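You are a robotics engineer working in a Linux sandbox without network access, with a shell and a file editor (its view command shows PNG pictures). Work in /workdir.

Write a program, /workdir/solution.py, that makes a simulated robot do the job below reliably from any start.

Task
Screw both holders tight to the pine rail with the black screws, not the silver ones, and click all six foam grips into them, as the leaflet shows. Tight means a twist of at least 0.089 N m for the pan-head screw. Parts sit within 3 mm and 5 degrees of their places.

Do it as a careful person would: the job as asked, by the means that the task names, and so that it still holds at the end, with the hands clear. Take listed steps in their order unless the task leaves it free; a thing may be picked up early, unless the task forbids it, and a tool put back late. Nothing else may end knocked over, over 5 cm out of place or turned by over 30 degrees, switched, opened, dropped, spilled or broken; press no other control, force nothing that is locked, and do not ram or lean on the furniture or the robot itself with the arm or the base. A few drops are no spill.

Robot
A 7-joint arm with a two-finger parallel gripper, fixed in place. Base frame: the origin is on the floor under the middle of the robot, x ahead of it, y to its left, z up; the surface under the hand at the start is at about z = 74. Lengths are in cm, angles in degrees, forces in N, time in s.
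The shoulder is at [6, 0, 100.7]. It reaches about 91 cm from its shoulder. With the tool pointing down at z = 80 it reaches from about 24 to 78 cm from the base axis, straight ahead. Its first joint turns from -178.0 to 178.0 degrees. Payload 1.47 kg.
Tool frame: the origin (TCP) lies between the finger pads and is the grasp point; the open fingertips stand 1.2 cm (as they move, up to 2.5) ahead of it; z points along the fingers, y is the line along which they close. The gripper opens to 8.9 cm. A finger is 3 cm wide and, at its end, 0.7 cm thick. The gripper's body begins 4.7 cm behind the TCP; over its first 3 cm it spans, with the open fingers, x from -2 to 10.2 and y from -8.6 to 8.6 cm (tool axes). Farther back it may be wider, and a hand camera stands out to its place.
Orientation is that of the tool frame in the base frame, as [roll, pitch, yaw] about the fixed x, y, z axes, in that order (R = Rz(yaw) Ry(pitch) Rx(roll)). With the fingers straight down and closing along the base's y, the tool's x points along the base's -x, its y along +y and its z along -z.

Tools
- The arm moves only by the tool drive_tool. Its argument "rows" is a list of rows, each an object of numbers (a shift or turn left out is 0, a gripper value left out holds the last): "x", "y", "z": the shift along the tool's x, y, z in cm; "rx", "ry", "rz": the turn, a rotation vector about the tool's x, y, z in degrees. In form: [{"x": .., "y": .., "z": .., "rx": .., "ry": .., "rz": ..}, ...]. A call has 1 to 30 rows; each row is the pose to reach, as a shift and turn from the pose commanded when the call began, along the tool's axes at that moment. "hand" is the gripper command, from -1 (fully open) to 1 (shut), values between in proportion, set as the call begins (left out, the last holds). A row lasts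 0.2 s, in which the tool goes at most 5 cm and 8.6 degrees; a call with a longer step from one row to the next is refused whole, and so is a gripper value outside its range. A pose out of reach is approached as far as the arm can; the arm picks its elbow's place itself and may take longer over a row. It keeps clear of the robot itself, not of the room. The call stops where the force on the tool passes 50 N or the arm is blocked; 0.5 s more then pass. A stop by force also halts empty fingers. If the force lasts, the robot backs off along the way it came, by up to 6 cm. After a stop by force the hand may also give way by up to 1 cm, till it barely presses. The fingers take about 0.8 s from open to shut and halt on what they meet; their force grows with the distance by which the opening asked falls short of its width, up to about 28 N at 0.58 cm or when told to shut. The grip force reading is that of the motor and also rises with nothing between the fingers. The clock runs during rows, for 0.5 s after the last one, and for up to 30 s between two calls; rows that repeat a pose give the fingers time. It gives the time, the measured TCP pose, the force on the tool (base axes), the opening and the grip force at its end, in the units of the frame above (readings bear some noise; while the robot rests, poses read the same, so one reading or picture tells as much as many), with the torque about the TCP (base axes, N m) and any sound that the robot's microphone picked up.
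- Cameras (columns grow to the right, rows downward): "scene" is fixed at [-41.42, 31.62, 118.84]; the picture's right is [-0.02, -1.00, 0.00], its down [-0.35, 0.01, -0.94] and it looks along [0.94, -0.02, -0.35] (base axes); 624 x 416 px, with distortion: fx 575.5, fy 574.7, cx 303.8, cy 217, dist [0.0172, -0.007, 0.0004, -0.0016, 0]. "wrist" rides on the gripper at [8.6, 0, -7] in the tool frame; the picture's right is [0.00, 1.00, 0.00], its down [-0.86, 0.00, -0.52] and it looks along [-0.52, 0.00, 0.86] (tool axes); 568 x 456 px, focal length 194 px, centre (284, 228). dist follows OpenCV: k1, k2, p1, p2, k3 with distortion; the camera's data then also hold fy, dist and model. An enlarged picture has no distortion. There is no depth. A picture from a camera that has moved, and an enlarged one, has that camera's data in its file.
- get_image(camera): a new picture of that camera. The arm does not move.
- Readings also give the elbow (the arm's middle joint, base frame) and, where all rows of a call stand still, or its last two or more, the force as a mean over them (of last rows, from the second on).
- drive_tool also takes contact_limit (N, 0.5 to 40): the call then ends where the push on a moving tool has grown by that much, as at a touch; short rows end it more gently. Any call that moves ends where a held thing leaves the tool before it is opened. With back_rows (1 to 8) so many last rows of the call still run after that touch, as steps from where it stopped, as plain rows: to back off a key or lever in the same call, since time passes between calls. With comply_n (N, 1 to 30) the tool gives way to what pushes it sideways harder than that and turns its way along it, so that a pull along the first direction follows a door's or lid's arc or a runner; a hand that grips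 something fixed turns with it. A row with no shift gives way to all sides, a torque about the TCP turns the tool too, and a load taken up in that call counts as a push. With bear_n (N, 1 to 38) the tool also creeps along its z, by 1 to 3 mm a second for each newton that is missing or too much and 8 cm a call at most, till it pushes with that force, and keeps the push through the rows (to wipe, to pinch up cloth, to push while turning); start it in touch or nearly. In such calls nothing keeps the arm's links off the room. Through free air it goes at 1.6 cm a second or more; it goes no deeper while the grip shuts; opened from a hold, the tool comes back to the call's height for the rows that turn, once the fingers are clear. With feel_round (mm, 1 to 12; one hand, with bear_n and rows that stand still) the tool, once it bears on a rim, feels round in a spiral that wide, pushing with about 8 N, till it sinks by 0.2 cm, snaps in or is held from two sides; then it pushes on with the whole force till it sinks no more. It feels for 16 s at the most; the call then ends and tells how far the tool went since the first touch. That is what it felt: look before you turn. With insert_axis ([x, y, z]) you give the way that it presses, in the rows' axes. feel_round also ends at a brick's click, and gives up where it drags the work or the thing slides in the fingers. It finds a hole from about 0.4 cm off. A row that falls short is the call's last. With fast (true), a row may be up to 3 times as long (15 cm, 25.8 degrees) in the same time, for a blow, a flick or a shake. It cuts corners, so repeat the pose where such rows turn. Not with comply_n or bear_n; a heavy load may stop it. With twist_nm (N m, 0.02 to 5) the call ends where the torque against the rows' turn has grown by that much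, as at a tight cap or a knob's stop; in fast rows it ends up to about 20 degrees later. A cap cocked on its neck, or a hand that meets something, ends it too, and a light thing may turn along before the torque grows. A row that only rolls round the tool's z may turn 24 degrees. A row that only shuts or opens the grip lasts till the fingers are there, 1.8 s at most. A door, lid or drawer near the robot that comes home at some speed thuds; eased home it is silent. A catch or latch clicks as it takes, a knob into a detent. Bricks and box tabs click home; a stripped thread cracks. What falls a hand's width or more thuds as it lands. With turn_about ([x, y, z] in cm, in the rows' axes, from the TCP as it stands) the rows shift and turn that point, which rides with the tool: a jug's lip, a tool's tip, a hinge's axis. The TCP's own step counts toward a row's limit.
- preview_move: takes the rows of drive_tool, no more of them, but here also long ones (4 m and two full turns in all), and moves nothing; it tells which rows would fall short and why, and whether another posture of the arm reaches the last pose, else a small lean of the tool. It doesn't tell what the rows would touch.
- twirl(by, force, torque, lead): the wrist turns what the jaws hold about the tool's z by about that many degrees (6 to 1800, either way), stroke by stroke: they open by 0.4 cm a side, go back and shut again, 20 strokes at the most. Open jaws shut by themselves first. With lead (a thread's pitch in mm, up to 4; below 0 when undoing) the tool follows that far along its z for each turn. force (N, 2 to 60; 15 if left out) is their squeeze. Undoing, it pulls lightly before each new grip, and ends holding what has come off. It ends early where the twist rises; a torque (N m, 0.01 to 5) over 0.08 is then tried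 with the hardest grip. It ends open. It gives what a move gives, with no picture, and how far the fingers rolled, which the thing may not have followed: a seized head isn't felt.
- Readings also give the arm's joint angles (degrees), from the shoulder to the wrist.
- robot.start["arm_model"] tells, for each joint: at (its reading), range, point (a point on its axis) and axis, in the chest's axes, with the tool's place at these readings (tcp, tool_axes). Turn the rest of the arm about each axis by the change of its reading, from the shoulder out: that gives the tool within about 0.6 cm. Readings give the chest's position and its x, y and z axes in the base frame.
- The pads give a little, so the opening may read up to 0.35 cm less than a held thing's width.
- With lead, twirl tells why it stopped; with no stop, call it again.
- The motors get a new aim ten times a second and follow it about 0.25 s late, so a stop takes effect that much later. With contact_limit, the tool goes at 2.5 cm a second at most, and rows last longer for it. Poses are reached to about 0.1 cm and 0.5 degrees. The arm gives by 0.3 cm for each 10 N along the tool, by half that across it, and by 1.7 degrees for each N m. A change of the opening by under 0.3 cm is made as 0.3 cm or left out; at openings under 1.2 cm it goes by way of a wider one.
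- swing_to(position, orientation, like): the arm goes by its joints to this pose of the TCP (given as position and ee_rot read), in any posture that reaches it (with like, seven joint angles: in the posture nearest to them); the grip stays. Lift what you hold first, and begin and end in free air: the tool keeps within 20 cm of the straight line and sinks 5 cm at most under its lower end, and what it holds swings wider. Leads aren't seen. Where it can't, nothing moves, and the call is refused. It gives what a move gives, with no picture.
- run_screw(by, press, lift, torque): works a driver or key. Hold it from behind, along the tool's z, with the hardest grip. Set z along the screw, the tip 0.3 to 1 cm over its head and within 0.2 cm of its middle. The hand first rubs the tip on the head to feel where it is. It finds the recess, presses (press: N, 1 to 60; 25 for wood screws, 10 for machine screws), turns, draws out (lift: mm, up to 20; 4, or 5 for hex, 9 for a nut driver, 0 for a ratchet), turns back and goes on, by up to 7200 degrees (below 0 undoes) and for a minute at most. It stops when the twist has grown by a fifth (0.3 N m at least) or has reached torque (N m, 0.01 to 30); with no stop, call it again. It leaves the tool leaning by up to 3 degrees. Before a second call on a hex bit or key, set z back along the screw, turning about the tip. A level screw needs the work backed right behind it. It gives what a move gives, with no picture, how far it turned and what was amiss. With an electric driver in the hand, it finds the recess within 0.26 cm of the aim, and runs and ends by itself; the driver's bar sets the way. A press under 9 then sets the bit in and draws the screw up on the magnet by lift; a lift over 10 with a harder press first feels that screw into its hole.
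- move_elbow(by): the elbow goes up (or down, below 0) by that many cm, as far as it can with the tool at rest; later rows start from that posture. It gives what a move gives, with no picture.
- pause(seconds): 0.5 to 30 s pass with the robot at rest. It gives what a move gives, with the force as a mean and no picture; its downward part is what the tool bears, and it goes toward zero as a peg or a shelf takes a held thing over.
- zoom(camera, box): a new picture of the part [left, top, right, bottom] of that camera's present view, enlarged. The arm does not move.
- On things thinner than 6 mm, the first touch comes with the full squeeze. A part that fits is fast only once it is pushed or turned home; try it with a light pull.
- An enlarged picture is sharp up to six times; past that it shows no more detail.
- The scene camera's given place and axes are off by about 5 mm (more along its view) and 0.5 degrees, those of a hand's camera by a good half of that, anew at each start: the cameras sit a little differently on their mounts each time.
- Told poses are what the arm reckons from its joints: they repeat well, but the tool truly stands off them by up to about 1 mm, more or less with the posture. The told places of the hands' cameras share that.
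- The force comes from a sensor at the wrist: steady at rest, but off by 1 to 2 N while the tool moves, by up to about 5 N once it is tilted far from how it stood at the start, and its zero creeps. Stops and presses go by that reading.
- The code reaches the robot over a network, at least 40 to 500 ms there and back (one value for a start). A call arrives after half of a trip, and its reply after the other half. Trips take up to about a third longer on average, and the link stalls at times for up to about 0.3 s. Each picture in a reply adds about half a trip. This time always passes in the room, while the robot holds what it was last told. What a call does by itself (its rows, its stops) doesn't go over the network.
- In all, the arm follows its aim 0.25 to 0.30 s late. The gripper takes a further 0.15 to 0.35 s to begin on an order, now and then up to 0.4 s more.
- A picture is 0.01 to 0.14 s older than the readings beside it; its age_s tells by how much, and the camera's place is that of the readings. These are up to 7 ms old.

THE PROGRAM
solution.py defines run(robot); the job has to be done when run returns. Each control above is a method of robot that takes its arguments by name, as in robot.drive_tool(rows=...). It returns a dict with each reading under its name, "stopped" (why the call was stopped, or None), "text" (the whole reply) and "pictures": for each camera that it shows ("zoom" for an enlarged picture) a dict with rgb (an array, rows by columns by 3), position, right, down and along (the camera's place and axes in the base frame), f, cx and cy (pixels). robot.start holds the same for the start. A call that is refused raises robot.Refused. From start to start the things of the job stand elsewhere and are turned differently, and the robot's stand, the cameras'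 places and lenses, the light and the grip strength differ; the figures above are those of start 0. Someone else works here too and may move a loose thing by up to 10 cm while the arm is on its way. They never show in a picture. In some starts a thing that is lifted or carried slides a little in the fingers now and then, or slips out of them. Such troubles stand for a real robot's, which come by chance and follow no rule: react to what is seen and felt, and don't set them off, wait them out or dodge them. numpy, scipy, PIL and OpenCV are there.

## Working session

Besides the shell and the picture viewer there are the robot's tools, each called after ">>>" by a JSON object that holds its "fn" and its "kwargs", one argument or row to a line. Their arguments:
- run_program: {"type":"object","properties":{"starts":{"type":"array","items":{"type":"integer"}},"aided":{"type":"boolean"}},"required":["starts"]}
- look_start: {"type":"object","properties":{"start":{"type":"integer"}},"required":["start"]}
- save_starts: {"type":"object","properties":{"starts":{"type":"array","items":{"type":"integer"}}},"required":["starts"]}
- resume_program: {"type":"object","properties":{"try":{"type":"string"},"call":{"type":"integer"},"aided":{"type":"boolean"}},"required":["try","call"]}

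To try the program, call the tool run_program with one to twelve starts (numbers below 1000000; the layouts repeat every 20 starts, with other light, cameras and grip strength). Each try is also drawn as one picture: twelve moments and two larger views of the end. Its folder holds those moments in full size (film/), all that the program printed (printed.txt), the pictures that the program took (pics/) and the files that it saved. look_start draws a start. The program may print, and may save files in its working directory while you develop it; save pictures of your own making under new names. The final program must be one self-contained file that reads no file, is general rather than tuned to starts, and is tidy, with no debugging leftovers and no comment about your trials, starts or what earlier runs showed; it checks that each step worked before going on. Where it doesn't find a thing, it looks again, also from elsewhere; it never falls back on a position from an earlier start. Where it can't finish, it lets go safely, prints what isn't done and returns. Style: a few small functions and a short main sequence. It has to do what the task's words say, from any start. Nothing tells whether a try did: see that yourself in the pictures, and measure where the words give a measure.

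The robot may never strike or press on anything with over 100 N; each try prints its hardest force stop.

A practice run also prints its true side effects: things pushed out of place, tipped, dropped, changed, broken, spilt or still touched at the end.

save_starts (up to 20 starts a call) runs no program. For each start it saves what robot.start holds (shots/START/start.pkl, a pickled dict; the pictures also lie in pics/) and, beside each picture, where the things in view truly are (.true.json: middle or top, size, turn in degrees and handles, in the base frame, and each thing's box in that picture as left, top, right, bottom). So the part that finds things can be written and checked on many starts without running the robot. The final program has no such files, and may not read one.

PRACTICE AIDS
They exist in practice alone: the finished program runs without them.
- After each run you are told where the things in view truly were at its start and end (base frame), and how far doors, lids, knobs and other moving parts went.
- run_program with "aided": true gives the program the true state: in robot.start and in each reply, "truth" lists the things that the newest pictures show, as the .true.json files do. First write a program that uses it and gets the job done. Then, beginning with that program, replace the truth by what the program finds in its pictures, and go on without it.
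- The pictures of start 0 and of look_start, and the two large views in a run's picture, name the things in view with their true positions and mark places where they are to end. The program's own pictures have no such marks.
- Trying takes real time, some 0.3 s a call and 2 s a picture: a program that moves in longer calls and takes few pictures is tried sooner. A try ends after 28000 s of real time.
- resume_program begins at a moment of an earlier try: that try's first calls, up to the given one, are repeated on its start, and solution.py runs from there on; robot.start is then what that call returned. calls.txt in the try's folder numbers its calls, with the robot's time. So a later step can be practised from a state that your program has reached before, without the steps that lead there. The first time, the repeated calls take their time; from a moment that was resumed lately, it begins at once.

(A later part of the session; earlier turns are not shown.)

>>> {"fn": "run_program", "kwargs": {
  "starts": [89,90,91,92,93,94,95,96,97,98,99,83],
  "aided": true
}}

```text
start 89: the program ran to its end; ended at 2386 s after 1191 calls; force stops 0; side effects: none; picture: runs/121_start89/film.png
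truly, at the start (base frame, cm): three-slot holder middle [21.8, 35.4, 77.0], turned 120.0 degrees; three-slot holder middle [53.0, 2.9, 77.0], turned -33.0 degrees; foam grip middle [18.8, 55.4, 75.3], turned -64.0 degrees; foam grip middle [19.3, 68.5, 75.3], turned 152.0 degrees; foam grip middle [27.0, 81.7, 75.3], turned -75.0 degrees; foam grip middle [31.5, 76.1, 75.3], turned -17.0 degrees; foam grip middle [12.9, 62.9, 75.3], turned -56.0 degrees; foam grip middle [8.2, 68.7, 75.3], turned 26.0 degrees; pan-head screw middle [43.3, 27.8, 74.3], turned 177.0 degrees; pan-head screw middle [42.4, 21.6, 74.3], turned -77.0 degrees; boxed screw middle [7.2, 53.6, 74.7], turned 85.0 degrees; boxed screw middle [4.4, 56.2, 74.7], turned -102.0 degrees; screw carton middle [6.6, 55.6, 74.8], turned -41.0 degrees; boxed screw middle [9.1, 55.5, 74.7], turned -147.0 degrees; boxed screw middle [6.0, 57.9, 74.7], turned -88.0 degrees
truly, at the end (base frame, cm): three-slot holder middle [37.4, 50.3, 80.5], turned 135.0 degrees; three-slot holder middle [53.6, 34.0, 80.5], turned -45.0 degrees; foam grip middle [33.7, 53.9, 81.2], turned 135.0 degrees; foam grip middle [37.4, 50.3, 81.2], turned 135.0 degrees; foam grip middle [53.6, 34.0, 81.2], turned -46.0 degrees; foam grip middle [49.9, 37.7, 81.2], turned 135.0 degrees; foam grip middle [41.1, 46.6, 81.2], turned -45.0 degrees; foam grip middle [57.3, 30.4, 81.2], turned -45.0 degrees; pan-head screw middle [47.0, 40.6, 77.4], turned 130.0 degrees; pan-head screw middle [60.2, 27.4, 77.4], turned -118.0 degrees; pan-head screw middle [43.9, 43.7, 77.4], turned -88.0 degrees; rack top rail middle [45.4, 42.1, 75.9], turned -45.0 degrees; leaflet middle [55.0, 61.2, 87.3], turned -45.0 degrees; electric cross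 screwdriver middle [72.8, 20.5, 89.9], turned -23.0 degrees; way bar (green end pushed in: it drives in; red: o middle [72.7, 19.9, 84.9], slid to 0.5 (shut -0.5, open 0.5); screw block middle [58.5, 7.9, 75.1], turned -45.0 degrees
truly, parts that move: way bar (green end pushed in: it drives in; red: o slides from -5 (shut) to 5 (open) mm: 5 at the start, 5 to 5 on the way, 5 at the end; electric cross screwdriver shaft turns from 0 (shut) to 360 (open) degrees: 0 at the start, -9010.4 to 0 on the way, -9010.4 at the end
Trouble: the holder does not sink into its place.
Trouble: a holder has been moved.
Trouble: a screw has been moved.
Trouble: a foam grip is not where it was seen.
    865 heard: thud
    865 STOPPED stopped in row 22: the held thing left the tool; the commanded pose is now the measured one
Trouble: stopped in row 22: the held thing left the tool; the commanded pose is now the measured one.
    1041 STOPPED stopped in row 2: the held thing left the tool; the commanded pose is now the measured one
Trouble: stopped in row 2: the held thing left the tool; the commanded pose is now the measured one.

start 90: the program ran to its end; ended at 1451 s after 838 calls; force stops 0; side effects: none; picture: runs/121_start90/film.png
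truly, at the start (base frame, cm): three-slot holder middle [24.1, 33.4, 77.0], turned -168.0 degrees; three-slot holder middle [39.5, 12.7, 77.0], turned -46.0 degrees; foam grip middle [50.4, 45.4, 75.3], turned 53.0 degrees; foam grip middle [30.7, 61.2, 75.3], turned 134.0 degrees; foam grip middle [23.3, 68.3, 75.3], turned -46.0 degrees; foam grip middle [23.7, 53.1, 75.3], turned 138.0 degrees; foam grip middle [37.9, 63.4, 75.3], turned -58.0 degrees; foam grip middle [41.8, 21.2, 75.3], turned -23.0 degrees; pan-head screw middle [81.2, -6.1, 74.3], turned 29.0 degrees; pan-head screw middle [70.2, -3.3, 74.3], turned 125.0 degrees; pan-head screw middle [49.9, 16.7, 74.3], turned -31.0 degrees; pan-head screw middle [54.3, 6.4, 74.3], turned -23.0 degrees; rack top rail middle [52.5, 28.1, 75.9], turned -45.0 degrees; leaflet middle [74.6, 41.6, 87.3], turned -43.0 degrees; electric cross screwdriver middle [80.4, 8.3, 89.9], turned -28.0 degrees; way bar (green end pushed in: it drives in; red: o middle [80.2, 7.9, 84.8], slid to 0.5 (shut -0.5, open 0.5)
truly, at the end (base frame, cm): three-slot holder middle [44.3, 36.1, 80.5], turned 135.0 degrees; three-slot holder middle [60.5, 19.9, 80.5], turned -45.0 degrees; foam grip middle [40.6, 39.8, 81.2], turned -46.0 degrees; foam grip middle [60.5, 19.9, 81.2], turned -45.0 degrees; foam grip middle [64.2, 16.2, 81.2], turned 135.0 degrees; foam grip middle [48.0, 32.5, 81.2], turned -46.0 degrees; foam grip middle [56.9, 23.6, 81.2], turned -45.0 degrees; foam grip middle [44.3, 36.1, 81.2], turned -45.0 degrees; pan-head screw middle [67.2, 13.3, 77.4], turned -34.0 degrees; pan-head screw middle [54.0, 26.5, 77.4], turned 100.0 degrees; pan-head screw middle [50.9, 29.6, 77.4], turned -119.0 degrees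; rack top rail middle [52.4, 28.0, 75.9], turned -45.0 degrees; electric cross screwdriver middle [80.2, 8.5, 89.9], turned -27.0 degrees; way bar (green end pushed in: it drives in; red: o middle [80.1, 8.0, 84.8], slid to 0.5 (shut -0.5, open 0.5); leaflet middle [74.6, 41.6, 87.3], turned -43.0 degrees; screw block middle [65.6, -6.2, 75.1], turned -45.0 degrees
truly, parts that move: way bar (green end pushed in: it drives in; red: o slides from -5 (shut) to 5 (open) mm: 5 at the start, 5 to 5 on the way, 5 at the end; electric cross screwdriver shaft turns from 0 (shut) to 360 (open) degrees: 0 at the start, -8925.8 to 0 on the way, -8925.8 at the end
    282 STOPPED stopped in row 3: the held thing left the tool; the commanded pose is now the measured one
Trouble: the screw is not in the fingers as it should be.

start 91: the program ran to its end; ended at 1642 s after 867 calls; force stops 0; side effects: none; picture: runs/121_start91/film.png
truly, at the start (base frame, cm): three-slot holder middle [40.9, 25.6, 77.0], turned -42.0 degrees; three-slot holder middle [55.7, 7.4, 77.0], turned 6.0 degrees; foam grip middle [37.7, 60.2, 75.3], turned -104.0 degrees; foam grip middle [42.3, 53.2, 75.3], turned -104.0 degrees; foam grip middle [37.4, 43.4, 75.3], turned -120.0 degrees; foam grip middle [40.2, 33.2, 75.3], turned -133.0 degrees; foam grip middle [40.4, 15.8, 75.3], turned 116.0 degrees; foam grip middle [68.1, 34.2, 75.3], turned 105.0 degrees; pan-head screw middle [60.8, -5.7, 74.3], turned 150.0 degrees; pan-head screw middle [64.9, -9.3, 74.3], turned -159.0 degrees; pan-head screw middle [65.9, 12.1, 74.7], turned -107.0 degrees
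truly, at the end (base frame, cm): three-slot holder middle [54.9, 32.6, 80.5], turned -45.0 degrees; three-slot holder middle [71.2, 16.3, 80.5], turned -45.0 degrees; foam grip middle [74.9, 12.6, 81.2], turned 135.0 degrees; foam grip middle [71.2, 16.3, 81.2], turned 134.0 degrees; foam grip middle [67.5, 19.9, 81.2], turned 135.0 degrees; foam grip middle [51.2, 36.3, 81.2], turned 135.0 degrees; foam grip middle [58.6, 28.9, 81.2], turned 135.0 degrees; foam grip middle [54.9, 32.6, 81.2], turned -45.0 degrees; pan-head screw middle [61.5, 26.0, 77.4], turned -69.0 degrees; pan-head screw middle [77.8, 9.7, 77.4], turned 0.0 degrees; pan-head screw middle [64.6, 22.9, 77.4], turned 131.0 degrees; rack top rail middle [63.1, 24.5, 75.9], turned -45.0 degrees; screw block middle [76.2, -9.8, 75.1], turned -45.0 degrees; leaflet middle [76.8, 47.9, 87.3], turned -39.0 degrees; boxed screw middle [26.8, 37.8, 74.7], turned -147.0 degrees; boxed screw middle [24.9, 35.9, 74.7], turned 85.0 degrees
truly, parts that move: way bar (green end pushed in: it drives in; red: o slides from -5 (shut) to 5 (open) mm: 5 at the start, 5 to 5 on the way, 5 at the end; electric cross screwdriver shaft turns from 0 (shut) to 360 (open) degrees: 0 at the start, -8981.9 to 0 on the way, -8981.9 at the end
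    357 STOPPED stopped in row 13: the held thing left the tool; the commanded pose is now the measured one
Trouble: stopped in row 13: the held thing left the tool; the commanded pose is now the measured one.

start 92: the program ran to its end; ended at 1495 s after 894 calls; force stops 0; side effects: none; picture: runs/121_start92/film.png
truly, at the start (base frame, cm): three-slot holder middle [33.5, 29.8, 77.0], turned 64.0 degrees; three-slot holder middle [43.5, 20.1, 77.0], turned -147.0 degrees; foam grip middle [17.5, 65.0, 75.3], turned -100.0 degrees; foam grip middle [18.6, 37.7, 75.3], turned -66.0 degrees; foam grip middle [27.5, 46.1, 75.3], turned -49.0 degrees; foam grip middle [45.1, 57.0, 75.3], turned 72.0 degrees; foam grip middle [16.6, 45.7, 75.3], turned -115.0 degrees; foam grip middle [20.3, 78.7, 75.3], turned -137.0 degrees; rack top rail middle [49.0, 38.7, 75.9], turned -45.0 degrees; boxed screw middle [12.7, 52.0, 74.7], turned -147.0 degrees; boxed screw middle [10.8, 50.0, 74.7], turned 85.0 degrees; screw carton middle [10.1, 52.1, 74.8], turned -41.0 degrees; boxed screw middle [9.5, 54.3, 74.7], turned -88.0 degrees; boxed screw middle [7.9, 52.6, 74.7], turned -102.0 degrees
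truly, at the end (base frame, cm): three-slot holder middle [40.8, 46.7, 80.5], turned 135.0 degrees; three-slot holder middle [57.0, 30.5, 80.5], turned 135.0 degrees; foam grip middle [57.0, 30.5, 81.2], turned -45.0 degrees; foam grip middle [44.5, 43.0, 81.2], turned -45.0 degrees; foam grip middle [37.1, 50.4, 81.2], turned 135.0 degrees; foam grip middle [40.8, 46.7, 81.2], turned 136.0 degrees; foam grip middle [53.3, 34.2, 81.2], turned -45.0 degrees; foam grip middle [60.7, 26.8, 81.2], turned -45.0 degrees; pan-head screw middle [63.7, 23.9, 77.4], turned -147.0 degrees; pan-head screw middle [34.2, 53.3, 77.4], turned 83.0 degrees; pan-head screw middle [50.5, 37.0, 77.4], turned 96.0 degrees; pan-head screw middle [47.4, 40.1, 77.4], turned -124.0 degrees; rack top rail middle [48.9, 38.6, 75.9], turned -45.0 degrees; electric cross screwdriver middle [73.8, 12.9, 89.9], turned -55.0 degrees; way bar (green end pushed in: it drives in; red: o middle [73.5, 12.7, 84.8], slid to 0.5 (shut -0.5, open 0.5); screw block middle [62.1, 4.4, 75.1], turned -45.0 degrees
truly, parts that move: way bar (green end pushed in: it drives in; red: o slides from -5 (shut) to 5 (open) mm: 5 at the start, 5 to 5 on the way, 5 at the end; electric cross screwdriver shaft turns from 0 (shut) to 360 (open) degrees: 0 at the start, -8985.6 to 0 on the way, -8985.6 at the end
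    793 heard: thud
    794 STOPPED stopped in row 1: the held thing left the tool; the commanded pose is now the measured one
Trouble: stopped in row 1: the held thing left the tool; the commanded pose is now the measured one.

start 93: the program ran to its end; ended at 1851 s after 1003 calls; force stops 0; side effects: none; picture: runs/121_start93/film.png
truly, at the start (base frame, cm): three-slot holder middle [26.0, 39.5, 77.0], turned 177.0 degrees; three-slot holder middle [41.1, 19.5, 77.0], turned 101.0 degrees; foam grip middle [9.6, 56.8, 75.3], turned 31.0 degrees; foam grip middle [33.7, 57.4, 75.3], turned -130.0 degrees; foam grip middle [29.4, 61.0, 75.3], turned -49.0 degrees; foam grip middle [37.5, 63.9, 75.3], turned 177.0 degrees; foam grip middle [54.7, 46.4, 75.3], turned -59.0 degrees; foam grip middle [26.3, 71.8, 75.3], turned -48.0 degrees; screw block middle [65.6, 0.8, 75.1], turned -45.0 degrees
truly, at the end (base frame, cm): three-slot holder middle [44.3, 43.2, 80.5], turned 135.0 degrees; three-slot holder middle [60.6, 27.1, 80.5], turned 135.0 degrees; foam grip middle [64.2, 23.4, 81.2], turned 135.0 degrees; foam grip middle [44.3, 43.2, 81.2], turned 135.0 degrees; foam grip middle [56.9, 30.7, 81.2], turned -45.0 degrees; foam grip middle [47.9, 39.6, 81.2], turned -45.0 degrees; foam grip middle [40.6, 46.9, 81.2], turned 135.0 degrees; foam grip middle [60.6, 27.1, 81.2], turned -45.0 degrees; pan-head screw middle [37.7, 49.8, 77.4], turned 108.0 degrees; pan-head screw middle [54.0, 33.6, 77.4], turned 103.0 degrees; pan-head screw middle [67.1, 20.4, 77.4], turned -161.0 degrees; pan-head screw middle [50.9, 36.7, 77.4], turned -1.0 degrees; rack top rail middle [52.4, 35.1, 75.9], turned -45.0 degrees; leaflet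 middle [73.0, 52.1, 87.3], turned -56.0 degrees; screw block middle [65.6, 0.8, 75.1], turned -45.0 degrees; boxed screw middle [16.2, 48.4, 74.7], turned -147.0 degrees
truly, parts that move: way bar (green end pushed in: it drives in; red: o slides from -5 (shut) to 5 (open) mm: 5 at the start, 5 to 5 on the way, 5 at the end; electric cross screwdriver shaft turns from 0 (shut) to 360 (open) degrees: 0 at the start, -8984 to 0 on the way, -8984 at the end
Trouble: a holder has been moved.
    244 STOPPED stopped in row 5: the held thing left the tool; the commanded pose is now the measured one
Trouble: stopped in row 5: the held thing left the tool; the commanded pose is now the measured one.
    565 STOPPED stopped in row 3: the held thing left the tool; the commanded pose is now the measured one
Trouble: stopped in row 3: the held thing left the tool; the commanded pose is now the measured one.
    622 STOPPED stopped in row 5: the held thing left the tool; the commanded pose is now the measured one
Trouble: the foam grip is not in the fingers as it should be.
    794 STOPPED stopped in row 5: the held thing left the tool; the commanded pose is now the measured one
    854 STOPPED stopped in row 5: the held thing left the tool; the commanded pose is now the measured one
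    913 STOPPED stopped in row 5: the held thing left the tool; the commanded pose is now the measured one

start 94: the program ran to its end; ended at 1504 s after 880 calls; force stops 0; side effects: none; picture: runs/121_start94/film.png
truly, at the start (base frame, cm): three-slot holder middle [32.9, 24.7, 77.0], turned 112.0 degrees; three-slot holder middle [49.8, 7.4, 77.0], turned -52.0 degrees; foam grip middle [30.1, 44.6, 75.3], turned 104.0 degrees; foam grip middle [24.5, 60.6, 75.3], turned -23.0 degrees; foam grip middle [28.5, 52.9, 75.3], turned -117.0 degrees; foam grip middle [56.4, 51.6, 75.3], turned 129.0 degrees; foam grip middle [21.4, 55.7, 75.3], turned -37.0 degrees; foam grip middle [38.7, 53.1, 75.3], turned 86.0 degrees; pan-head screw middle [49.3, -0.1, 74.3], turned -171.0 degrees; pan-head screw middle [56.2, -10.1, 74.3], turned 178.0 degrees; boxed screw middle [19.7, 37.8, 74.7], turned -147.0 degrees; boxed screw middle [17.8, 35.9, 74.7], turned 85.0 degrees; screw carton middle [17.2, 38.0, 74.8], turned -41.0 degrees; boxed screw middle [16.6, 40.2, 74.7], turned -88.0 degrees; rack top rail middle [56.1, 24.5, 75.9], turned -45.0 degrees; boxed screw middle [15.0, 38.5, 74.7], turned -102.0 degrees
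truly, at the end (base frame, cm): three-slot holder middle [47.9, 32.6, 80.5], turned 135.0 degrees; three-slot holder middle [64.1, 16.3, 80.5], turned -45.0 degrees; foam grip middle [44.2, 36.3, 81.2], turned 135.0 degrees; foam grip middle [67.8, 12.6, 81.2], turned 135.0 degrees; foam grip middle [60.4, 20.0, 81.2], turned -45.0 degrees; foam grip middle [47.9, 32.6, 81.2], turned 135.0 degrees; foam grip middle [64.1, 16.3, 81.2], turned 135.0 degrees; foam grip middle [51.5, 28.9, 81.2], turned -45.0 degrees; pan-head screw middle [41.3, 39.2, 77.4], turned 109.0 degrees; pan-head screw middle [57.5, 22.9, 77.4], turned 98.0 degrees; pan-head screw middle [54.4, 26.0, 77.4], turned 115.0 degrees; pan-head screw middle [70.7, 9.8, 77.4], turned -94.0 degrees; rack top rail middle [56.0, 24.5, 75.9], turned -45.0 degrees; screw block middle [69.2, -9.8, 75.1], turned -45.0 degrees; leaflet middle [80.6, 39.1, 87.3], turned -44.0 degrees; electric cross screwdriver middle [88.2, 3.4, 89.9], turned -77.0 degrees
truly, parts that move: way bar (green end pushed in: it drives in; red: o slides from -5 (shut) to 5 (open) mm: 5 at the start, 5 to 5 on the way, 5 at the end; electric cross screwdriver shaft turns from 0 (shut) to 360 (open) degrees: 0 at the start, -8987.7 to 0 on the way, -8987.7 at the end

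start 95: the program ran to its end; ended at 1722 s after 1032 calls; force stops 0; side effects: none; picture: runs/121_start95/film.png
truly, at the start (base frame, cm): three-slot holder middle [36.9, 33.7, 77.0], turned 117.0 degrees; three-slot holder middle [50.8, 13.6, 77.0], turned -53.0 degrees; foam grip middle [26.7, 53.8, 75.3], turned 101.0 degrees; foam grip middle [16.3, 50.0, 75.3], turned -160.0 degrees; foam grip middle [51.7, 59.7, 75.3], turned 142.0 degrees; foam grip middle [35.0, 21.7, 75.3], turned 151.0 degrees; foam grip middle [39.7, 56.5, 75.3], turned 87.0 degrees; foam grip middle [58.1, 45.9, 75.3], turned 72.0 degrees; pan-head screw middle [58.7, -1.6, 74.3], turned 117.0 degrees; pan-head screw middle [63.8, -9.6, 74.3], turned -124.0 degrees; boxed screw middle [23.3, 41.4, 74.7], turned -147.0 degrees; boxed screw middle [21.4, 39.4, 74.7], turned 85.0 degrees; screw carton middle [20.7, 41.5, 74.8], turned -41.0 degrees; boxed screw middle [20.2, 43.7, 74.7], turned -88.0 degrees; boxed screw middle [18.5, 42.0, 74.7], turned -102.0 degrees; rack top rail middle [59.6, 28.1, 75.9], turned -45.0 degrees
truly, at the end (base frame, cm): three-slot holder middle [51.4, 36.1, 80.5], turned 135.0 degrees; three-slot holder middle [67.7, 19.8, 80.5], turned -45.0 degrees; foam grip middle [67.7, 19.8, 81.2], turned 136.0 degrees; foam grip middle [71.3, 16.2, 81.2], turned 135.0 degrees; foam grip middle [55.1, 32.4, 81.2], turned 135.0 degrees; foam grip middle [51.4, 36.1, 81.2], turned 135.0 degrees; foam grip middle [64.0, 23.5, 81.2], turned 135.0 degrees; foam grip middle [47.7, 39.8, 81.2], turned 135.0 degrees; pan-head screw middle [44.8, 42.7, 77.4], turned 79.0 degrees; pan-head screw middle [61.1, 26.5, 77.4], turned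 157.0 degrees; pan-head screw middle [74.2, 13.3, 77.4], turned -32.0 degrees; pan-head screw middle [58.0, 29.6, 77.4], turned -104.0 degrees; rack top rail middle [59.5, 28.0, 75.9], turned -45.0 degrees; electric cross screwdriver middle [80.0, -0.9, 89.9], turned -31.0 degrees; way bar (green end pushed in: it drives in; red: o middle [79.8, -1.4, 84.8], slid to 0.5 (shut -0.5, open 0.5); electric cross screwdriver shaft middle [80.2, -1.0, 79.5], turned to -8835.4 degrees (shut 0.0, open 360.0)
truly, parts that move: way bar (green end pushed in: it drives in; red: o slides from -5 (shut) to 5 (open) mm: 5 at the start, 5 to 5 on the way, 5 at the end; electric cross screwdriver shaft turns from 0 (shut) to 360 (open) degrees: 0 at the start, -8835.4 to 0 on the way, -8835.4 at the end
Trouble: the holder has shifted in the fingers.
    284 STOPPED stopped in row 6: the held thing left the tool; the commanded pose is now the measured one
Trouble: stopped in row 6: the held thing left the tool; the commanded pose is now the measured one.
    366 STOPPED stopped in row 3: the held thing left the tool; the commanded pose is now the measured one
Trouble: stopped in row 3: the held thing left the tool; the commanded pose is now the measured one.
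    628 heard: thud
    628 STOPPED stopped in row 14: the held thing left the tool; the commanded pose is now the measured one
Trouble: stopped in row 14: the held thing left the tool; the commanded pose is now the measured one.
    835 STOPPED stopped in row 20: the held thing left the tool; the commanded pose is now the measured one
Trouble: stopped in row 20: the held thing left the tool; the commanded pose is now the measured one.
    888 heard: thud
    888 STOPPED stopped in row 9: the held thing left the tool; the commanded pose is now the measured one
Trouble: stopped in row 9: the held thing left the tool; the commanded pose is now the measured one.

start 96: the program ran to its end; ended at 1595 s after 877 calls; force stops 0; side effects: none; picture: runs/121_start96/film.png
truly, at the start (base frame, cm): three-slot holder middle [40.9, 15.6, 77.0], turned 0.0 degrees; three-slot holder middle [54.6, -0.4, 77.0], turned 160.0 degrees; foam grip middle [35.7, 28.6, 75.3], turned 13.0 degrees; foam grip middle [36.8, 59.0, 75.3], turned -72.0 degrees; foam grip middle [38.0, 49.3, 75.3], turned 11.0 degrees; foam grip middle [45.0, 52.2, 75.3], turned 22.0 degrees; foam grip middle [55.3, 46.2, 75.3], turned -53.0 degrees; foam grip middle [18.6, 50.7, 75.3], turned 53.0 degrees; pan-head screw middle [69.6, -2.7, 74.3], turned -18.0 degrees; pan-head screw middle [64.0, -12.2, 74.3], turned -39.0 degrees; boxed screw middle [18.5, 34.9, 74.7], turned -102.0 degrees; boxed screw middle [21.4, 32.4, 74.7], turned 85.0 degrees; boxed screw middle [20.2, 36.6, 74.7], turned -88.0 degrees; boxed screw middle [23.3, 34.3, 74.7], turned -147.0 degrees; screw carton middle [20.7, 34.4, 74.8], turned -41.0 degrees
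truly, at the end (base frame, cm): three-slot holder middle [51.3, 29.1, 80.5], turned -45.0 degrees; three-slot holder middle [67.6, 12.8, 80.5], turned 135.0 degrees; foam grip middle [47.6, 32.8, 81.2], turned 135.0 degrees; foam grip middle [67.6, 12.8, 81.2], turned 135.0 degrees; foam grip middle [63.9, 16.5, 81.2], turned 134.0 degrees; foam grip middle [55.0, 25.4, 81.2], turned -45.0 degrees; foam grip middle [51.3, 29.1, 81.2], turned -45.0 degrees; foam grip middle [71.3, 9.2, 81.2], turned 135.0 degrees; pan-head screw middle [74.2, 6.3, 77.4], turned -145.0 degrees; pan-head screw middle [61.0, 19.4, 77.4], turned 97.0 degrees; pan-head screw middle [57.9, 22.5, 77.4], turned -112.0 degrees; rack top rail middle [59.5, 21.0, 75.9], turned -45.0 degrees; leaflet middle [79.9, 30.9, 87.3], turned -49.0 degrees; screw block middle [72.7, -13.3, 75.1], turned -45.0 degrees; boxed screw middle [23.3, 34.3, 74.7], turned -147.0 degrees; boxed screw middle [21.4, 32.4, 74.7], turned 85.0 degrees
truly, parts that move: way bar (green end pushed in: it drives in; red: o slides from -5 (shut) to 5 (open) mm: 5 at the start, 5 to 5 on the way, 5 at the end; electric cross screwdriver shaft turns from 0 (shut) to 360 (open) degrees: 0 at the start, -9074.7 to 0 on the way, -9074.7 at the end
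Trouble: a foam grip has been moved.
    691 STOPPED stopped in row 2: the held thing left the tool; the commanded pose is now the measured one

start 97: the program ran to its end; ended at 1608 s after 836 calls; force stops 0; side effects: none; picture: runs/121_start97/film.png
truly, at the start (base frame, cm): three-slot holder middle [36.3, -19.9, 77.0], turned 0.0 degrees; three-slot holder middle [15.0, -39.3, 77.0], turned -115.0 degrees; foam grip middle [52.2, -13.8, 75.3], turned 99.0 degrees; foam grip middle [71.9, -18.2, 75.3], turned -14.0 degrees; foam grip middle [63.6, -11.6, 75.3], turned -158.0 degrees; foam grip middle [69.8, -31.7, 75.3], turned 135.0 degrees; foam grip middle [61.4, -32.9, 75.3], turned 89.0 degrees; foam grip middle [73.2, -27.2, 75.3], turned 167.0 degrees; pan-head screw middle [-6.7, -51.4, 74.3], turned 126.0 degrees; pan-head screw middle [0.9, -65.5, 74.3], turned 121.0 degrees; pan-head screw middle [15.5, -51.1, 74.3], turned 92.0 degrees; rack top rail middle [35.1, -45.5, 75.9], turned -135.0 degrees
truly, at the end (base frame, cm): three-slot holder middle [43.3, -37.3, 80.5], turned 45.0 degrees; three-slot holder middle [27.0, -53.5, 80.5], turned -135.0 degrees; foam grip middle [43.3, -37.3, 81.2], turned -135.0 degrees; foam grip middle [23.3, -57.2, 81.2], turned -135.0 degrees; foam grip middle [27.0, -53.5, 81.2], turned -135.0 degrees; foam grip middle [39.6, -41.0, 81.2], turned -136.0 degrees; foam grip middle [47.0, -33.6, 81.2], turned 45.0 degrees; foam grip middle [30.7, -49.9, 81.2], turned -135.0 degrees; pan-head screw middle [33.6, -47.0, 77.4], turned 42.0 degrees; pan-head screw middle [36.7, -43.9, 77.4], turned 144.0 degrees; pan-head screw middle [49.9, -30.8, 77.4], turned 25.0 degrees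; pan-head screw middle [20.4, -60.1, 77.4], turned 163.0 degrees; rack top rail middle [35.1, -45.4, 75.9], turned -135.0 degrees; screw block middle [0.8, -58.5, 75.1], turned -135.0 degrees; leaflet middle [59.1, -60.3, 87.3], turned -126.0 degrees; boxed screw middle [48.4, -9.2, 74.7], turned 123.0 degrees
truly, parts that move: way bar (green end pushed in: it drives in; red: o slides from -5 (shut) to 5 (open) mm: 5 at the start, 5 to 5 on the way, 5 at the end; electric cross screwdriver shaft turns from 0 (shut) to 360 (open) degrees: 0 at the start, -9089.7 to 0 on the way, -9089.7 at the end

start 98: the program ran to its end; ended at 1674 s after 1050 calls; force stops 1, the hardest at 171 N; side effects: none; picture: runs/121_start98/film.png
truly, at the start (base frame, cm): three-slot holder middle [18.8, 69.6, 77.0], turned -138.0 degrees; three-slot holder middle [43.8, 22.0, 77.0], turned -78.0 degrees; foam grip middle [30.4, 63.3, 75.3], turned 69.0 degrees; foam grip middle [22.1, 57.5, 75.3], turned 175.0 degrees; foam grip middle [36.9, 72.1, 75.3], turned 129.0 degrees; foam grip middle [52.6, 64.8, 75.3], turned -57.0 degrees; foam grip middle [31.6, 39.5, 75.3], turned -24.0 degrees; foam grip middle [22.9, 42.8, 75.3], turned -65.0 degrees; rack top rail middle [52.5, 35.1, 75.9], turned -45.0 degrees; screw block middle [65.6, 0.8, 75.1], turned -45.0 degrees; boxed screw middle [14.3, 46.5, 74.7], turned 85.0 degrees; boxed screw middle [16.2, 48.4, 74.7], turned -147.0 degrees
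truly, at the end (base frame, cm): three-slot holder middle [60.7, 27.0, 80.7], turned 137.0 degrees; three-slot holder middle [44.4, 43.2, 80.5], turned -45.0 degrees; foam grip middle [30.4, 63.3, 75.3], turned 69.0 degrees; foam grip middle [22.1, 57.5, 75.3], turned 175.0 degrees; foam grip middle [36.9, 72.1, 75.3], turned 129.0 degrees; foam grip middle [52.6, 64.8, 75.3], turned -57.0 degrees; foam grip middle [31.5, 39.5, 75.3], turned -24.0 degrees; foam grip middle [22.9, 42.8, 75.3], turned -65.0 degrees; pan-head screw middle [50.9, 36.6, 78.5], turned -70.0 degrees; pan-head screw middle [54.0, 33.5, 78.5], turned -179.0 degrees; pan-head screw middle [37.8, 49.8, 78.5], turned -150.0 degrees; pan-head screw middle [77.2, -8.8, 74.4], turned 60.0 degrees; rack top rail middle [52.5, 35.1, 75.9], turned -45.0 degrees; leaflet middle [75.1, 40.9, 87.3], turned -51.0 degrees; electric cross screwdriver middle [78.4, 6.9, 89.9], turned -46.0 degrees; screw block middle [65.6, 0.8, 75.1], turned -45.0 degrees
truly, parts that move: way bar (green end pushed in: it drives in; red: o slides from -5 (shut) to 5 (open) mm: 5 at the start, 5 to 5 on the way, 5 at the end; electric cross screwdriver shaft turns from 0 (shut) to 360 (open) degrees: 0 at the start, 0 to 0 on the way, 0 at the end
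Trouble: a holder is not where it was seen.
    236 heard: thud
    236 STOPPED stopped in row 1: the force on the tool passed its limit at 171 N (the readings are from after
Trouble: a screw does not stand upright in its hole.
    261 STOPPED stopped in row 3: the held thing left the tool; the commanded pose is now the measured one
Trouble: a screw does not stand upright in its hole.
Trouble: a screw is not where it was seen.
Not done: start screw 1 -9.3

start 99: the program ran to its end; ended at 1557 s after 957 calls; force stops 0; side effects: none; picture: runs/121_start99/film.png
truly, at the start (base frame, cm): three-slot holder middle [44.6, 11.7, 77.0], turned -142.0 degrees; three-slot holder middle [53.8, 0.4, 77.0], turned 96.0 degrees; foam grip middle [22.8, 46.1, 75.3], turned -123.0 degrees; foam grip middle [49.0, 49.2, 75.3], turned -56.0 degrees; foam grip middle [31.6, 22.7, 75.3], turned 65.0 degrees; foam grip middle [22.9, 59.7, 75.3], turned -177.0 degrees; foam grip middle [57.9, 39.0, 75.3], turned 121.0 degrees; foam grip middle [29.1, 35.8, 75.3], turned -59.0 degrees; boxed screw middle [19.7, 37.8, 74.7], turned -147.0 degrees; boxed screw middle [17.8, 35.9, 74.7], turned 85.0 degrees; boxed screw middle [16.6, 40.2, 74.7], turned -88.0 degrees; screw carton middle [17.2, 38.0, 74.8], turned -41.0 degrees; boxed screw middle [15.0, 38.5, 74.7], turned -102.0 degrees; rack top rail middle [56.1, 24.5, 75.9], turned -45.0 degrees
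truly, at the end (base frame, cm): three-slot holder middle [47.9, 32.5, 80.5], turned -45.0 degrees; three-slot holder middle [64.2, 16.3, 80.5], turned 135.0 degrees; foam grip middle [64.2, 16.3, 81.2], turned 135.0 degrees; foam grip middle [44.2, 36.2, 81.2], turned 136.0 degrees; foam grip middle [51.6, 28.9, 81.2], turned 135.0 degrees; foam grip middle [67.8, 12.6, 81.2], turned 135.0 degrees; foam grip middle [47.9, 32.5, 81.2], turned 136.0 degrees; foam grip middle [60.5, 19.9, 81.2], turned -45.0 degrees; pan-head screw middle [57.6, 22.9, 77.4], turned 100.0 degrees; pan-head screw middle [70.8, 9.7, 77.4], turned -109.0 degrees; pan-head screw middle [54.5, 26.0, 77.4], turned -91.0 degrees; rack top rail middle [56.1, 24.4, 75.9], turned -45.0 degrees; electric cross screwdriver middle [84.9, 0.2, 89.9], turned -33.0 degrees; leaflet middle [76.9, 41.1, 87.3], turned -43.0 degrees; screw block middle [69.2, -9.8, 75.1], turned -45.0 degrees; way bar (green end pushed in: it drives in; red: o middle [84.7, -0.3, 84.8], slid to 0.5 (shut -0.5, open 0.5)
truly, parts that move: way bar (green end pushed in: it drives in; red: o slides from -5 (shut) to 5 (open) mm: 5 at the start, 5 to 5 on the way, 5 at the end; electric cross screwdriver shaft turns from 0 (shut) to 360 (open) degrees: 0 at the start, -9001.9 to 0 on the way, -9001.9 at the end
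    694 STOPPED stopped in row 13: the held thing left the tool; the commanded pose is now the measured one
Trouble: stopped in row 13: the held thing left the tool; the commanded pose is now the measured one.

start 83: the program ran to its end; ended at 2182 s after 1120 calls; force stops 0; side effects: none; picture: runs/121_start83/film.png
truly, at the start (base frame, cm): three-slot holder middle [25.5, 46.1, 77.0], turned -40.0 degrees; three-slot holder middle [40.5, 24.8, 77.0], turned -50.0 degrees; foam grip middle [21.5, 63.9, 75.3], turned -144.0 degrees; foam grip middle [14.2, 68.7, 75.3], turned 173.0 degrees; foam grip middle [45.9, 63.1, 75.3], turned 40.0 degrees; foam grip middle [44.4, 70.5, 75.3], turned -167.0 degrees; foam grip middle [18.2, 42.0, 75.3], turned -41.0 degrees; foam grip middle [25.1, 36.4, 75.3], turned 52.0 degrees; pan-head screw middle [61.1, -3.5, 74.3], turned -72.0 degrees; pan-head screw middle [33.9, 20.3, 74.3], turned -174.0 degrees; boxed screw middle [4.4, 56.2, 74.7], turned -102.0 degrees; boxed screw middle [7.2, 53.6, 74.7], turned 85.0 degrees; boxed screw middle [6.0, 57.9, 74.7], turned -88.0 degrees; screw carton middle [6.6, 55.6, 74.8], turned -41.0 degrees; boxed screw middle [9.1, 55.5, 74.7], turned -147.0 degrees; folded teal t-shirt middle [-11.7, 84.1, 77.1], turned -44.0 degrees
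truly, at the end (base frame, cm): three-slot holder middle [37.2, 50.4, 80.5], turned -45.0 degrees; three-slot holder middle [53.5, 34.0, 80.5], turned -45.0 degrees; foam grip middle [33.5, 54.0, 81.2], turned 135.0 degrees; foam grip middle [57.2, 30.3, 81.2], turned -45.0 degrees; foam grip middle [37.2, 50.4, 81.2], turned 135.0 degrees; foam grip middle [53.5, 34.0, 81.2], turned -45.0 degrees; foam grip middle [49.8, 37.7, 81.2], turned -45.0 degrees; foam grip middle [40.9, 46.7, 81.2], turned 135.0 degrees; pan-head screw middle [60.1, 27.5, 77.4], turned -69.0 degrees; pan-head screw middle [46.9, 40.6, 77.4], turned -172.0 degrees; pan-head screw middle [30.7, 56.9, 77.4], turned 109.0 degrees; pan-head screw middle [43.8, 43.7, 77.4], turned -79.0 degrees; rack top rail middle [45.4, 42.2, 75.9], turned -45.0 degrees; electric cross screwdriver middle [74.2, 23.1, 89.9], turned -18.0 degrees; leaflet middle [70.2, 52.4, 87.3], turned -44.0 degrees; way bar (green end pushed in: it drives in; red: o middle [74.2, 22.6, 84.8], slid to 0.5 (shut -0.5, open 0.5)
truly, parts that move: way bar (green end pushed in: it drives in; red: o slides from -5 (shut) to 5 (open) mm: 5 at the start, 5 to 5 on the way, 5 at the end; electric cross screwdriver shaft turns from 0 (shut) to 360 (open) degrees: 0 at the start, -8985 to 0 on the way, -8985 at the end
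Trouble: the holder is not in the fingers as it should be.
    303 STOPPED stopped in row 24: the held thing left the tool; the commanded pose is now the measured one
Trouble: stopped in row 24: the held thing left the tool; the commanded pose is now the measured one.
    653 heard: thud
    653 STOPPED stopped in row 18: the held thing left the tool; the commanded pose is now the measured one
Trouble: stopped in row 18: the held thing left the tool; the commanded pose is now the measured one.
Trouble: the foam grip does not sink into its place.
    1093 STOPPED stopped in row 5: the held thing left the tool; the commanded pose is now the measured one
```

```bash
cd /workdir && cat dev/tr.sh; grep -n "" runs/121_start98/log.txt | sed -n 1,140p | cut -c1-200 | tail -70
```

```text
#!/bin/bash
# tr.sh RUN [before]
grep -v "^  ease\|^  scores\|travel off" /workdir/runs/$1/log.txt | cut -c1-150 | grep -B${2:-3} -A1 "Trouble"
71:  lowered -0.05
72:  fit 340 screw H 1.0 [-0.01 -0.03  0.03] [-2.  0. -0.] err [-0.02 -0.03 -0.1 ] tilt 2 yaw 74
73:  fit 341 holder 1 0.92 [-0.09 -0.07  0.  ] [ 0.  0. -0.] err [-0.04 -0.1  -0.07] tilt 0 yaw 0
74:  home 0 [-0.01 -0.02] -0.0
75:  head0348 [ 0.06 -0.06] 0.49
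76:STAGE start_screw 0 -9.3 call 348 time 551.1 cpu 27
77:  fit 357 screw 2 0.66 [-0.2  -0.07 -1.21] [177.  -0. -28.] err [ 0.11 -0.05 -0.01] tilt 81 yaw -58
78:  fit 357 screw 2 0.67 [ 0.01  0.   -0.  ] [ -0.   1. -10.] err [ 0.12 -0.05 -0.01] tilt 81 yaw -58
79:  fit 361 screw 1 0.85 [-0.01  0.02 -0.03] [ 0.  0. -0.] err [ 0.14 -0.07 -0.01] tilt 81 yaw -58
80:  lowered 0.15
81:  fit 368 screw H 0.89 [-0.   -0.04 -0.08] [-0.  0. -0.] err [ 0.03  0.02 -0.07] tilt 2 yaw -33
82:  fit 369 holder 1 0.91 [-0.27  0.05  0.  ] [ 0.  0. -0.] err [ 0.3  -0.07 -0.07] tilt 0 yaw 0
83:  home 0 [ 0.11 -0.02] -0.07
84:  head0376 [-0.1   0.16] 0.32
85:STAGE start_screw 0 9.3 call 376 time 603.6 cpu 32
86:  fit 383 screw 2 0.73 [-0.01 -0.04  0.03] [-5. -0.  1.] err [ 0.09 -0.15 -0.01] tilt 81 yaw -41
87:  take screw -1.6 0 False 0.9 2.5 [ 0. -0. -1.]
88:  fit 387 screw 1 0.68 [-0.01  0.04 -0.05] [ 0.  0. -0.] err [ 0.03 -0.19 -0.01] tilt 81 yaw -41
89:  lowered -0.0
90:  fit 406 screw 2 0.68 [-0.03 -0.04  0.13] [ 0.  0. -0.] err [ 0.06 -0.06 -0.  ] tilt 81 yaw 59
91:  fit 406 screw 2 0.77 [ 0.15  0.03 -0.1 ] [ 81.  50. 109.] err [-0.36  0.04  0.69] tilt 81 yaw 59
92:  fit 410 screw 1 0.97 [-0.02  0.06 -0.09] [ 0.  0. -0.] err [ 0.15 -0.12 -0.  ] tilt 81 yaw 59
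93:  lowered 0.11
94:  fit 419 screw H 0.91 [-0.01 -0.02 -0.09] [-1.  1. -0.] err [ 0.18 -0.05 -0.16] tilt 0 yaw 15
95:  fit 420 holder 1 0.92 [-0.09 -0.25  0.  ] [0. 0. 0.] err [-0.04 -0.17 -0.07] tilt 0 yaw 0
96:  home 0 [0.05 0.13] -0.08
97:  head0427 [ 0.3  -0.28] 0.1
98:Trouble: a screw does not stand upright in its hole.
99:  scores leaflet [0.78 0.53]
100:  scores screwdriver [0.67]
101:  scores holder []
102:  scores foam grip [0.86 0.84 0.83 0.83 0.81 0.81 0.4  0.36]
103:  scores screw [0.91 0.53 0.4  0.32 0.29 0.27]
104:survey 479 leafle 11,10; screwd 38,-2; holder ; foam g -37,-6 -18,-12 -37,15 -36,4 -26,-15 -21,21; screw 48,-13 1,-14;
105:  fit 486 screw 2 0.43 [-1.42 -0.02 -0.61] [ -4. -81.   5.] err [ 0.05 -0.07 -0.09] tilt 0 yaw 20
106:  fit 486 screw 2 0.62 [-0.02  0.06 -0.07] [ -3.  -2. -59.] err [ 0.04 -0.06 -0.16] tilt 0 yaw 20
107:  take screw -0.85 0 False 0.9 2.5 [-0.14  0.22 -0.97]
108:  fit 489 screw 1 0.52 [ 0.04 -0.12  0.01] [ 0.  0. -7.] err [ 0.11  0.04 -0.15] tilt 0 yaw 20
109:  lowered -0.16
110:  fit 506 screw 2 0.83 [1.28 0.44 0.23] [-15.  -0.   2.] err [ 0.03  0.   -0.02] tilt 81 yaw 75
111:  fit 510 screw 1 0.86 [-0.01  0.07 -0.08] [ 0. -0. -0.] err [ 0.12 -0.05 -0.02] tilt 81 yaw 75
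112:  lowered 0.13
113:  fit 519 screw H 0.87 [-0.01 -0.01 -0.04] [ 0.  1. -0.] err [ 0.15 -0.11 -0.13] tilt 1 yaw 15
114:  fit 520 holder 1 0.93 [-0.09  0.02  0.  ] [ 0.  0. -0.] err [ 0.01 -0.15 -0.07] tilt 0 yaw 0
115:  home 0 [0.11 0.11] -0.06
116:  head0527 [ 0.04 -0.28] 0.17
117:Trouble: a screw does not stand upright in its hole.
118:  scores leaflet [0.78 0.53]
119:  scores screwdriver [0.67]
120:  scores holder []
121:  scores foam grip [0.86 0.84 0.83 0.83 0.81 0.8  0.41 0.36]
122:  scores screw [0.9  0.51 0.38 0.29 0.26 0.26]
123:survey 585 leafle 11,10; screwd 38,-2; holder ; foam g -37,-6 -18,-12 -37,15 -36,4 -26,-15 -21,21; screw 48,-13 1,-14;
124:  fit 592 screw 2 0.56 [-1.43 -0.07 -0.69] [  1. -81.  -1.] err [ 0.11  0.01 -0.09] tilt 0 yaw 16
125:  fit 592 screw 2 0.6 [-0.05 -0.05  0.11] [ 3. -4. 59.] err [0.09 0.02 0.02] tilt 0 yaw 16
126:  take screw 0.5 0 False 0.9 2.5 [-0.33  0.58 -0.74]
127:  fit 596 screw 1 1.0 [0.03 0.03 0.  ] [ 0.  0. -1.] err [ 0.16 -0.01 -0.09] tilt 0 yaw 16
128:  lowered -0.13
129:  fit 613 screw 2 0.89 [-0.89 -0.06  0.15] [ -1.   1. 180.] err [ 0.06 -0.07 -0.  ] tilt 81 yaw 87
130:  fit 617 screw 1 0.92 [-0.01  0.02 -0.07] [ 0.  0. -0.] err [ 0.14 -0.1  -0.  ] tilt 81 yaw 87
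131:  lowered 0.08
132:  fit 626 screw H 0.95 [-0.01 -0.03 -0.05] [-2.  1. -0.] err [ 0.17 -0.05 -0.11] tilt 1 yaw 75
133:  fit 627 holder 1 0.92 [ 0.01 -0.01  0.  ] [ 0.  0. -0.] err [ 0.02 -0.16 -0.07] tilt 0 yaw 0
134:  home 0 [-0.01  0.07] 0.12
135:  head0634 [ 0.26 -0.3 ] 0.11
136:Trouble: a screw does not stand upright in its hole.
137:  scores leaflet [0.78 0.53]
138:  scores screwdriver [0.67]
139:  scores holder []
140:  scores foam grip [0.86 0.84 0.84 0.83 0.81 0.8  0.41 0.36]
```

```bash
cd /workdir && awk '$1>=222 && $1<=240' runs/121_start98/trace.txt | cut -c1-260 | head -40; sed -n 225,240p runs/121_start98/calls.txt | cut -c1-300
```

```text
222 drive 331.1 n1 h c p[54.08, 11.91, 77.72] F[-0.1, -0.4, 0.1] w2.41 f0.0 
223 drive 332.5 n3 h c2.5 p[53.94, 11.96, 76.87] F[-0.1, -0.4, 0.0] w2.41 f0.1 
224 drive 335.0 n8 h c2.5 p[53.93, 11.96, 76.37] F[-0.2, -0.2, 0.7] w2.41 f0.1 stopped in row 8: the force on the tool changed by
225 drive 337.2 n5 h1.0 c p[53.92, 11.96, 76.37] F[-0.1, 0.0, 0.2] w0.93 f20.7 
226 drive 338.6 n3 h c p[53.91, 11.95, 78.45] F[0.1, -0.2, -0.1] w0.93 f20.9 
227 drive 340.0 n3 h c p[54.0, 11.94, 85.0] F[0.0, -0.3, -0.2] w0.93 f21.0 
228 drive 345.1 n21 h c p[31.35, 45.81, 85.0] F[-0.6, -0.6, 0.1] w0.93 f20.4 
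229 drive 347.2 n2 h c6 p[31.46, 45.7, 82.18] F[-0.6, -0.3, 0.2] w0.93 f20.7 
232 drive 350.3 n8 h c p[36.51, 50.96, 82.17] F[-0.7, -0.4, 0.2] w0.93 f20.8 
233 drive 351.4 n2 h c p[36.62, 51.11, 81.88] F[-0.7, -0.6, 0.3] w0.93 f21.3 
234 drive 352.7 n2 h c2.5 p[36.53, 51.11, 81.4] F[-0.8, -0.8, 0.4] w0.93 f20.9 
235 drive 354.9 n9 h c2.5 p[36.55, 51.04, 80.94] F[0.0, 0.0, 0.2] w0.93 f21.1 stopped in row 7: the force on the tool changed by
236 drive 356.1 n5 h0.571 c p[36.32, 50.98, 80.69] F[-3.5, 1.0, 1.8] w1.52 f0.6 stopped in row 1: the force on the tool passed its
237 drive 357.9 n5 h c p[36.57, 51.11, 81.07] F[-0.7, -0.2, 0.2] w1.44 f0.0 
238 drive 359.2 n3 h c p[36.55, 51.09, 83.72] F[-0.8, -0.5, -0.2] w1.44 f0.1 
240 drive 361.5 n6 h c p[31.36, 45.69, 84.13] F[-1.0, -0.9, 0.3] w1.44 f0.1 
225 337.2 s drive_tool
226 338.6 s drive_tool
227 340.0 s drive_tool
228 345.1 s drive_tool
229 347.2 s drive_tool
230 347.4 s zoom
231 347.8 s zoom
232 350.3 s drive_tool
233 351.4 s drive_tool
234 352.7 s drive_tool
235 354.9 s drive_tool
236 356.1 s drive_tool
237 357.9 s drive_tool
238 359.2 s drive_tool
239 359.4 s zoom
240 361.5 s drive_tool
```

```bash
cd /workdir && sed -n 1,70p runs/121_start98/log.txt | cut -c1-220 | grep -v "scores"; ls runs/121_start98 | head -30; ls runs/121_start98/pics | awk '$0>="225" && $0<="270"' | head -30
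```

```text
  calibrated 18 [-0.46 -0.06  0.34 -0.29 -0.06  0.21 -0.68 -0.2  -0.07 -0.13] 0.04
survey 76 leafle 11,10; screwd 38,-2; holder 3,-15 -48,1; foam g -37,-6 -18,-12 -37,15 -26,-15 -36,4 -21,21; screw 48,-13 22,-13 15,-9 35,-23;
STAGE look_over call 76 time 94.4 cpu 5
  fit 81 screw 2 0.76 [-0.18 -0.08 -1.22] [175.  -0. -28.] err [ 0.14 -0.04 -0.04] tilt 81 yaw 2
  take screw -1.58 0 False 0.9 2.5 [ 0.  0. -1.]
  fit 85 screw 1 0.87 [ 0.01 -0.05  0.06] [-0. -0.  0.] err [ 0.13 -0.12 -0.04] tilt 81 yaw 2
  lowered -0.0
STAGE clear_jig call 95 time 131.0 cpu 7
  fit 100 holder 2 0.15 [ 0.47 -1.12  1.7 ] [   4. -125. -125.] err [ 6.69 -0.84 -1.37] tilt 0 yaw -32
  fit 100 holder 2 0.24 [ 0.   -0.46 -0.18] [-34.   6.   1.] err [ 7.03 -0.27 -0.76] tilt 0 yaw -32
Trouble: a holder is not where it was seen.
survey 139 leafle 11,10; screwd 38,-2; holder -48,1 -5,-16; foam g -37,-6 -37,15 -18,-12 -36,4 -26,-15 -21,21; screw 48,-13 22,-13 15,-13 35,-23;
  fit 144 holder 2 0.58 [ 0.12  0.16 -0.02] [ 0. -0. -0.] err [-0.08 -0.07 -0.09] tilt 0 yaw -32
  fit 144 holder 2 0.66 [-0.   -0.04 -0.21] [-0. -0. -0.] err [-0.06 -0.05 -0.3 ] tilt 0 yaw -32
  take holder -1.6 0 False 3.4 5.0 [ 0.  0. -1.]
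  fit 147 holder 1 0.91 [-0.08 -0.1   0.  ] [-0. -0. -0.] err [ 0.04 -0.03 -0.09] tilt 0 yaw -32
  lowered 0.02
  fit 156 holder H 0.92 [ 0.    0.01 -0.  ] [-0. -0.  0.] err [ 0.13 -0.02 -0.09] tilt 0 yaw 0
  hole0157 [0.02 0.  ] 0.98
  home 0 [-0.05  0.03] -0.0
  fit 171 holder 2 0.88 [ 0.06  0.   -0.02] [ 0. -0. -0.] err [ 0.13 -0.01 -0.08] tilt 0 yaw 0
  seated [-0.05 -0.03  0.01  0.02] [-0.   -0.02 -0.01]
STAGE seat_holder 0 call 171 time 245.9 cpu 12
  fit 177 holder 2 0.73 [-0.12 -0.07  0.  ] [-0. -0.  1.] err [ 0.17  0.16 -0.07] tilt 0 yaw 87
  take holder -1.6 0 False 3.4 5.0 [ 0. -0. -1.]
  fit 180 holder 1 0.94 [0.04 0.09 0.  ] [ 0. -0.  0.] err [ 0.08  0.21 -0.07] tilt 0 yaw 87
  lowered 0.01
  fit 189 holder H 0.93 [-0.05  0.01  0.02] [-0. -0.  0.] err [ 0.15 -0.03 -0.03] tilt 0 yaw 0
  hole0190 [0.1  0.02] 0.86
  home 0 [-0.03  0.01] 0.36
  home 1 [0.01 0.06] 0.39
  home 2 [ 0.03 -0.04] 0.08
  fit 210 holder 2 0.55 [-0.1  -0.05 -0.13] [ 0. -0.  0.] err [ 0.12 -0.01 -0.12] tilt 0 yaw 0
  seated [-0.07 -0.06 -0.05 -0.03] [-0.01 -0.01 -0.05]
STAGE seat_holder 1 call 210 time 311.9 cpu 13
  fit 218 screw 2 0.77 [-0.2  -0.08 -1.24] [175.  -0. -28.] err [ 0.11  0.04 -0.03] tilt 81 yaw 17
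  fit 221 screw 1 0.89 [ 0.01 -0.11  0.05] [-0. -0.  0.] err [ 0.08 -0.07 -0.03] tilt 81 yaw 17
  lowered -0.03
  fit 230 screw H 0.98 [-0.01 -0.03 -0.05] [ 2.  0. -0.] err [ 0.01 -0.02 -0.1 ] tilt 3 yaw 20
  fit 231 holder 1 0.93 [0.11 0.15 0.  ] [0. 0. 0.] err [-0.06 -0.1  -0.07] tilt 0 yaw 0
  home 0 [ 0.   -0.02] 0.04
    236 heard: thud
    236 STOPPED stopped in row 1: the force on the tool passed its limit at 171 N (the readings are from after the stop); the commanded pose is now the measured one
  head0239 [-0.3   0.14] 0.12
Trouble: a screw does not stand upright in its hole.
    261 STOPPED stopped in row 3: the held thing left the tool; the commanded pose is now the measured one
survey 303 leafle 11,10; screwd 38,-2; holder ; foam g -37,-6 -18,-12 -37,15 -36,4 -26,-15 -21,21; screw 48,-13 -14,-15 22,-13 35,-23;
  fit 309 screw 2 0.54 [-0.12 -0.05 -1.05] [177.  -0. -28.] err [ 0.08 -0.   -0.07] tilt 81 yaw -77
  fit 309 screw 2 0.66 [-0.05 -0.02 -0.  ] [ 1. -2. 17.] err [ 0.09  0.   -0.04] tilt 81 yaw -77
  take screw -0.66 0 False 0.9 1.6 [ 0. -0. -1.]
  fit 313 screw 1 0.87 [ 0.   -0.03  0.02] [-0. -0.  0.] err [ 0.05  0.03 -0.07] tilt 81 yaw -77
  lowered 0.01
  fit 328 screw 2 0.65 [-0.17  0.05 -0.17] [ 2. -0. -0.] err [0.09 0.04 0.03] tilt 81 yaw 86
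  fit 328 screw 2 0.66 [-0.02 -0.    0.  ] [  0.  -1. -17.] err [0.09 0.04 0.03] tilt 81 yaw 86
  fit 331 screw 1 0.9 [ 0.01 -0.09  0.07] [ 0.  0. -0.] err [ 0.15 -0.05  0.02] tilt 81 yaw 86
calls.txt
film
film.png
fit0081_0.jpg
fit0081_0.pkl
fit0081_1.jpg
fit0081_1.pkl
fit0085_0.jpg
fit0085_0.pkl
fit0100_0.jpg
fit0100_0.pkl
fit0100_1.jpg
fit0100_1.pkl
fit0144_0.jpg
fit0144_0.pkl
fit0144_1.jpg
fit0144_1.pkl
fit0147_0.jpg
fit0147_0.pkl
fit0156_0.jpg
fit0156_0.pkl
fit0171_0.jpg
fit0171_0.pkl
fit0171_1.jpg
fit0171_1.pkl
fit0177_0.jpg
fit0177_0.pkl
fit0177_1.jpg
fit0177_1.pkl
fit0180_0.jpg
242_zoom.json
242_zoom.png
244_zoom.json
244_zoom.png
250_zoom.json
250_zoom.png
253_zoom.json
253_zoom.png
256_zoom.json
256_zoom.png
266_zoom.json
266_zoom.png
267_zoom.json
267_zoom.png
```

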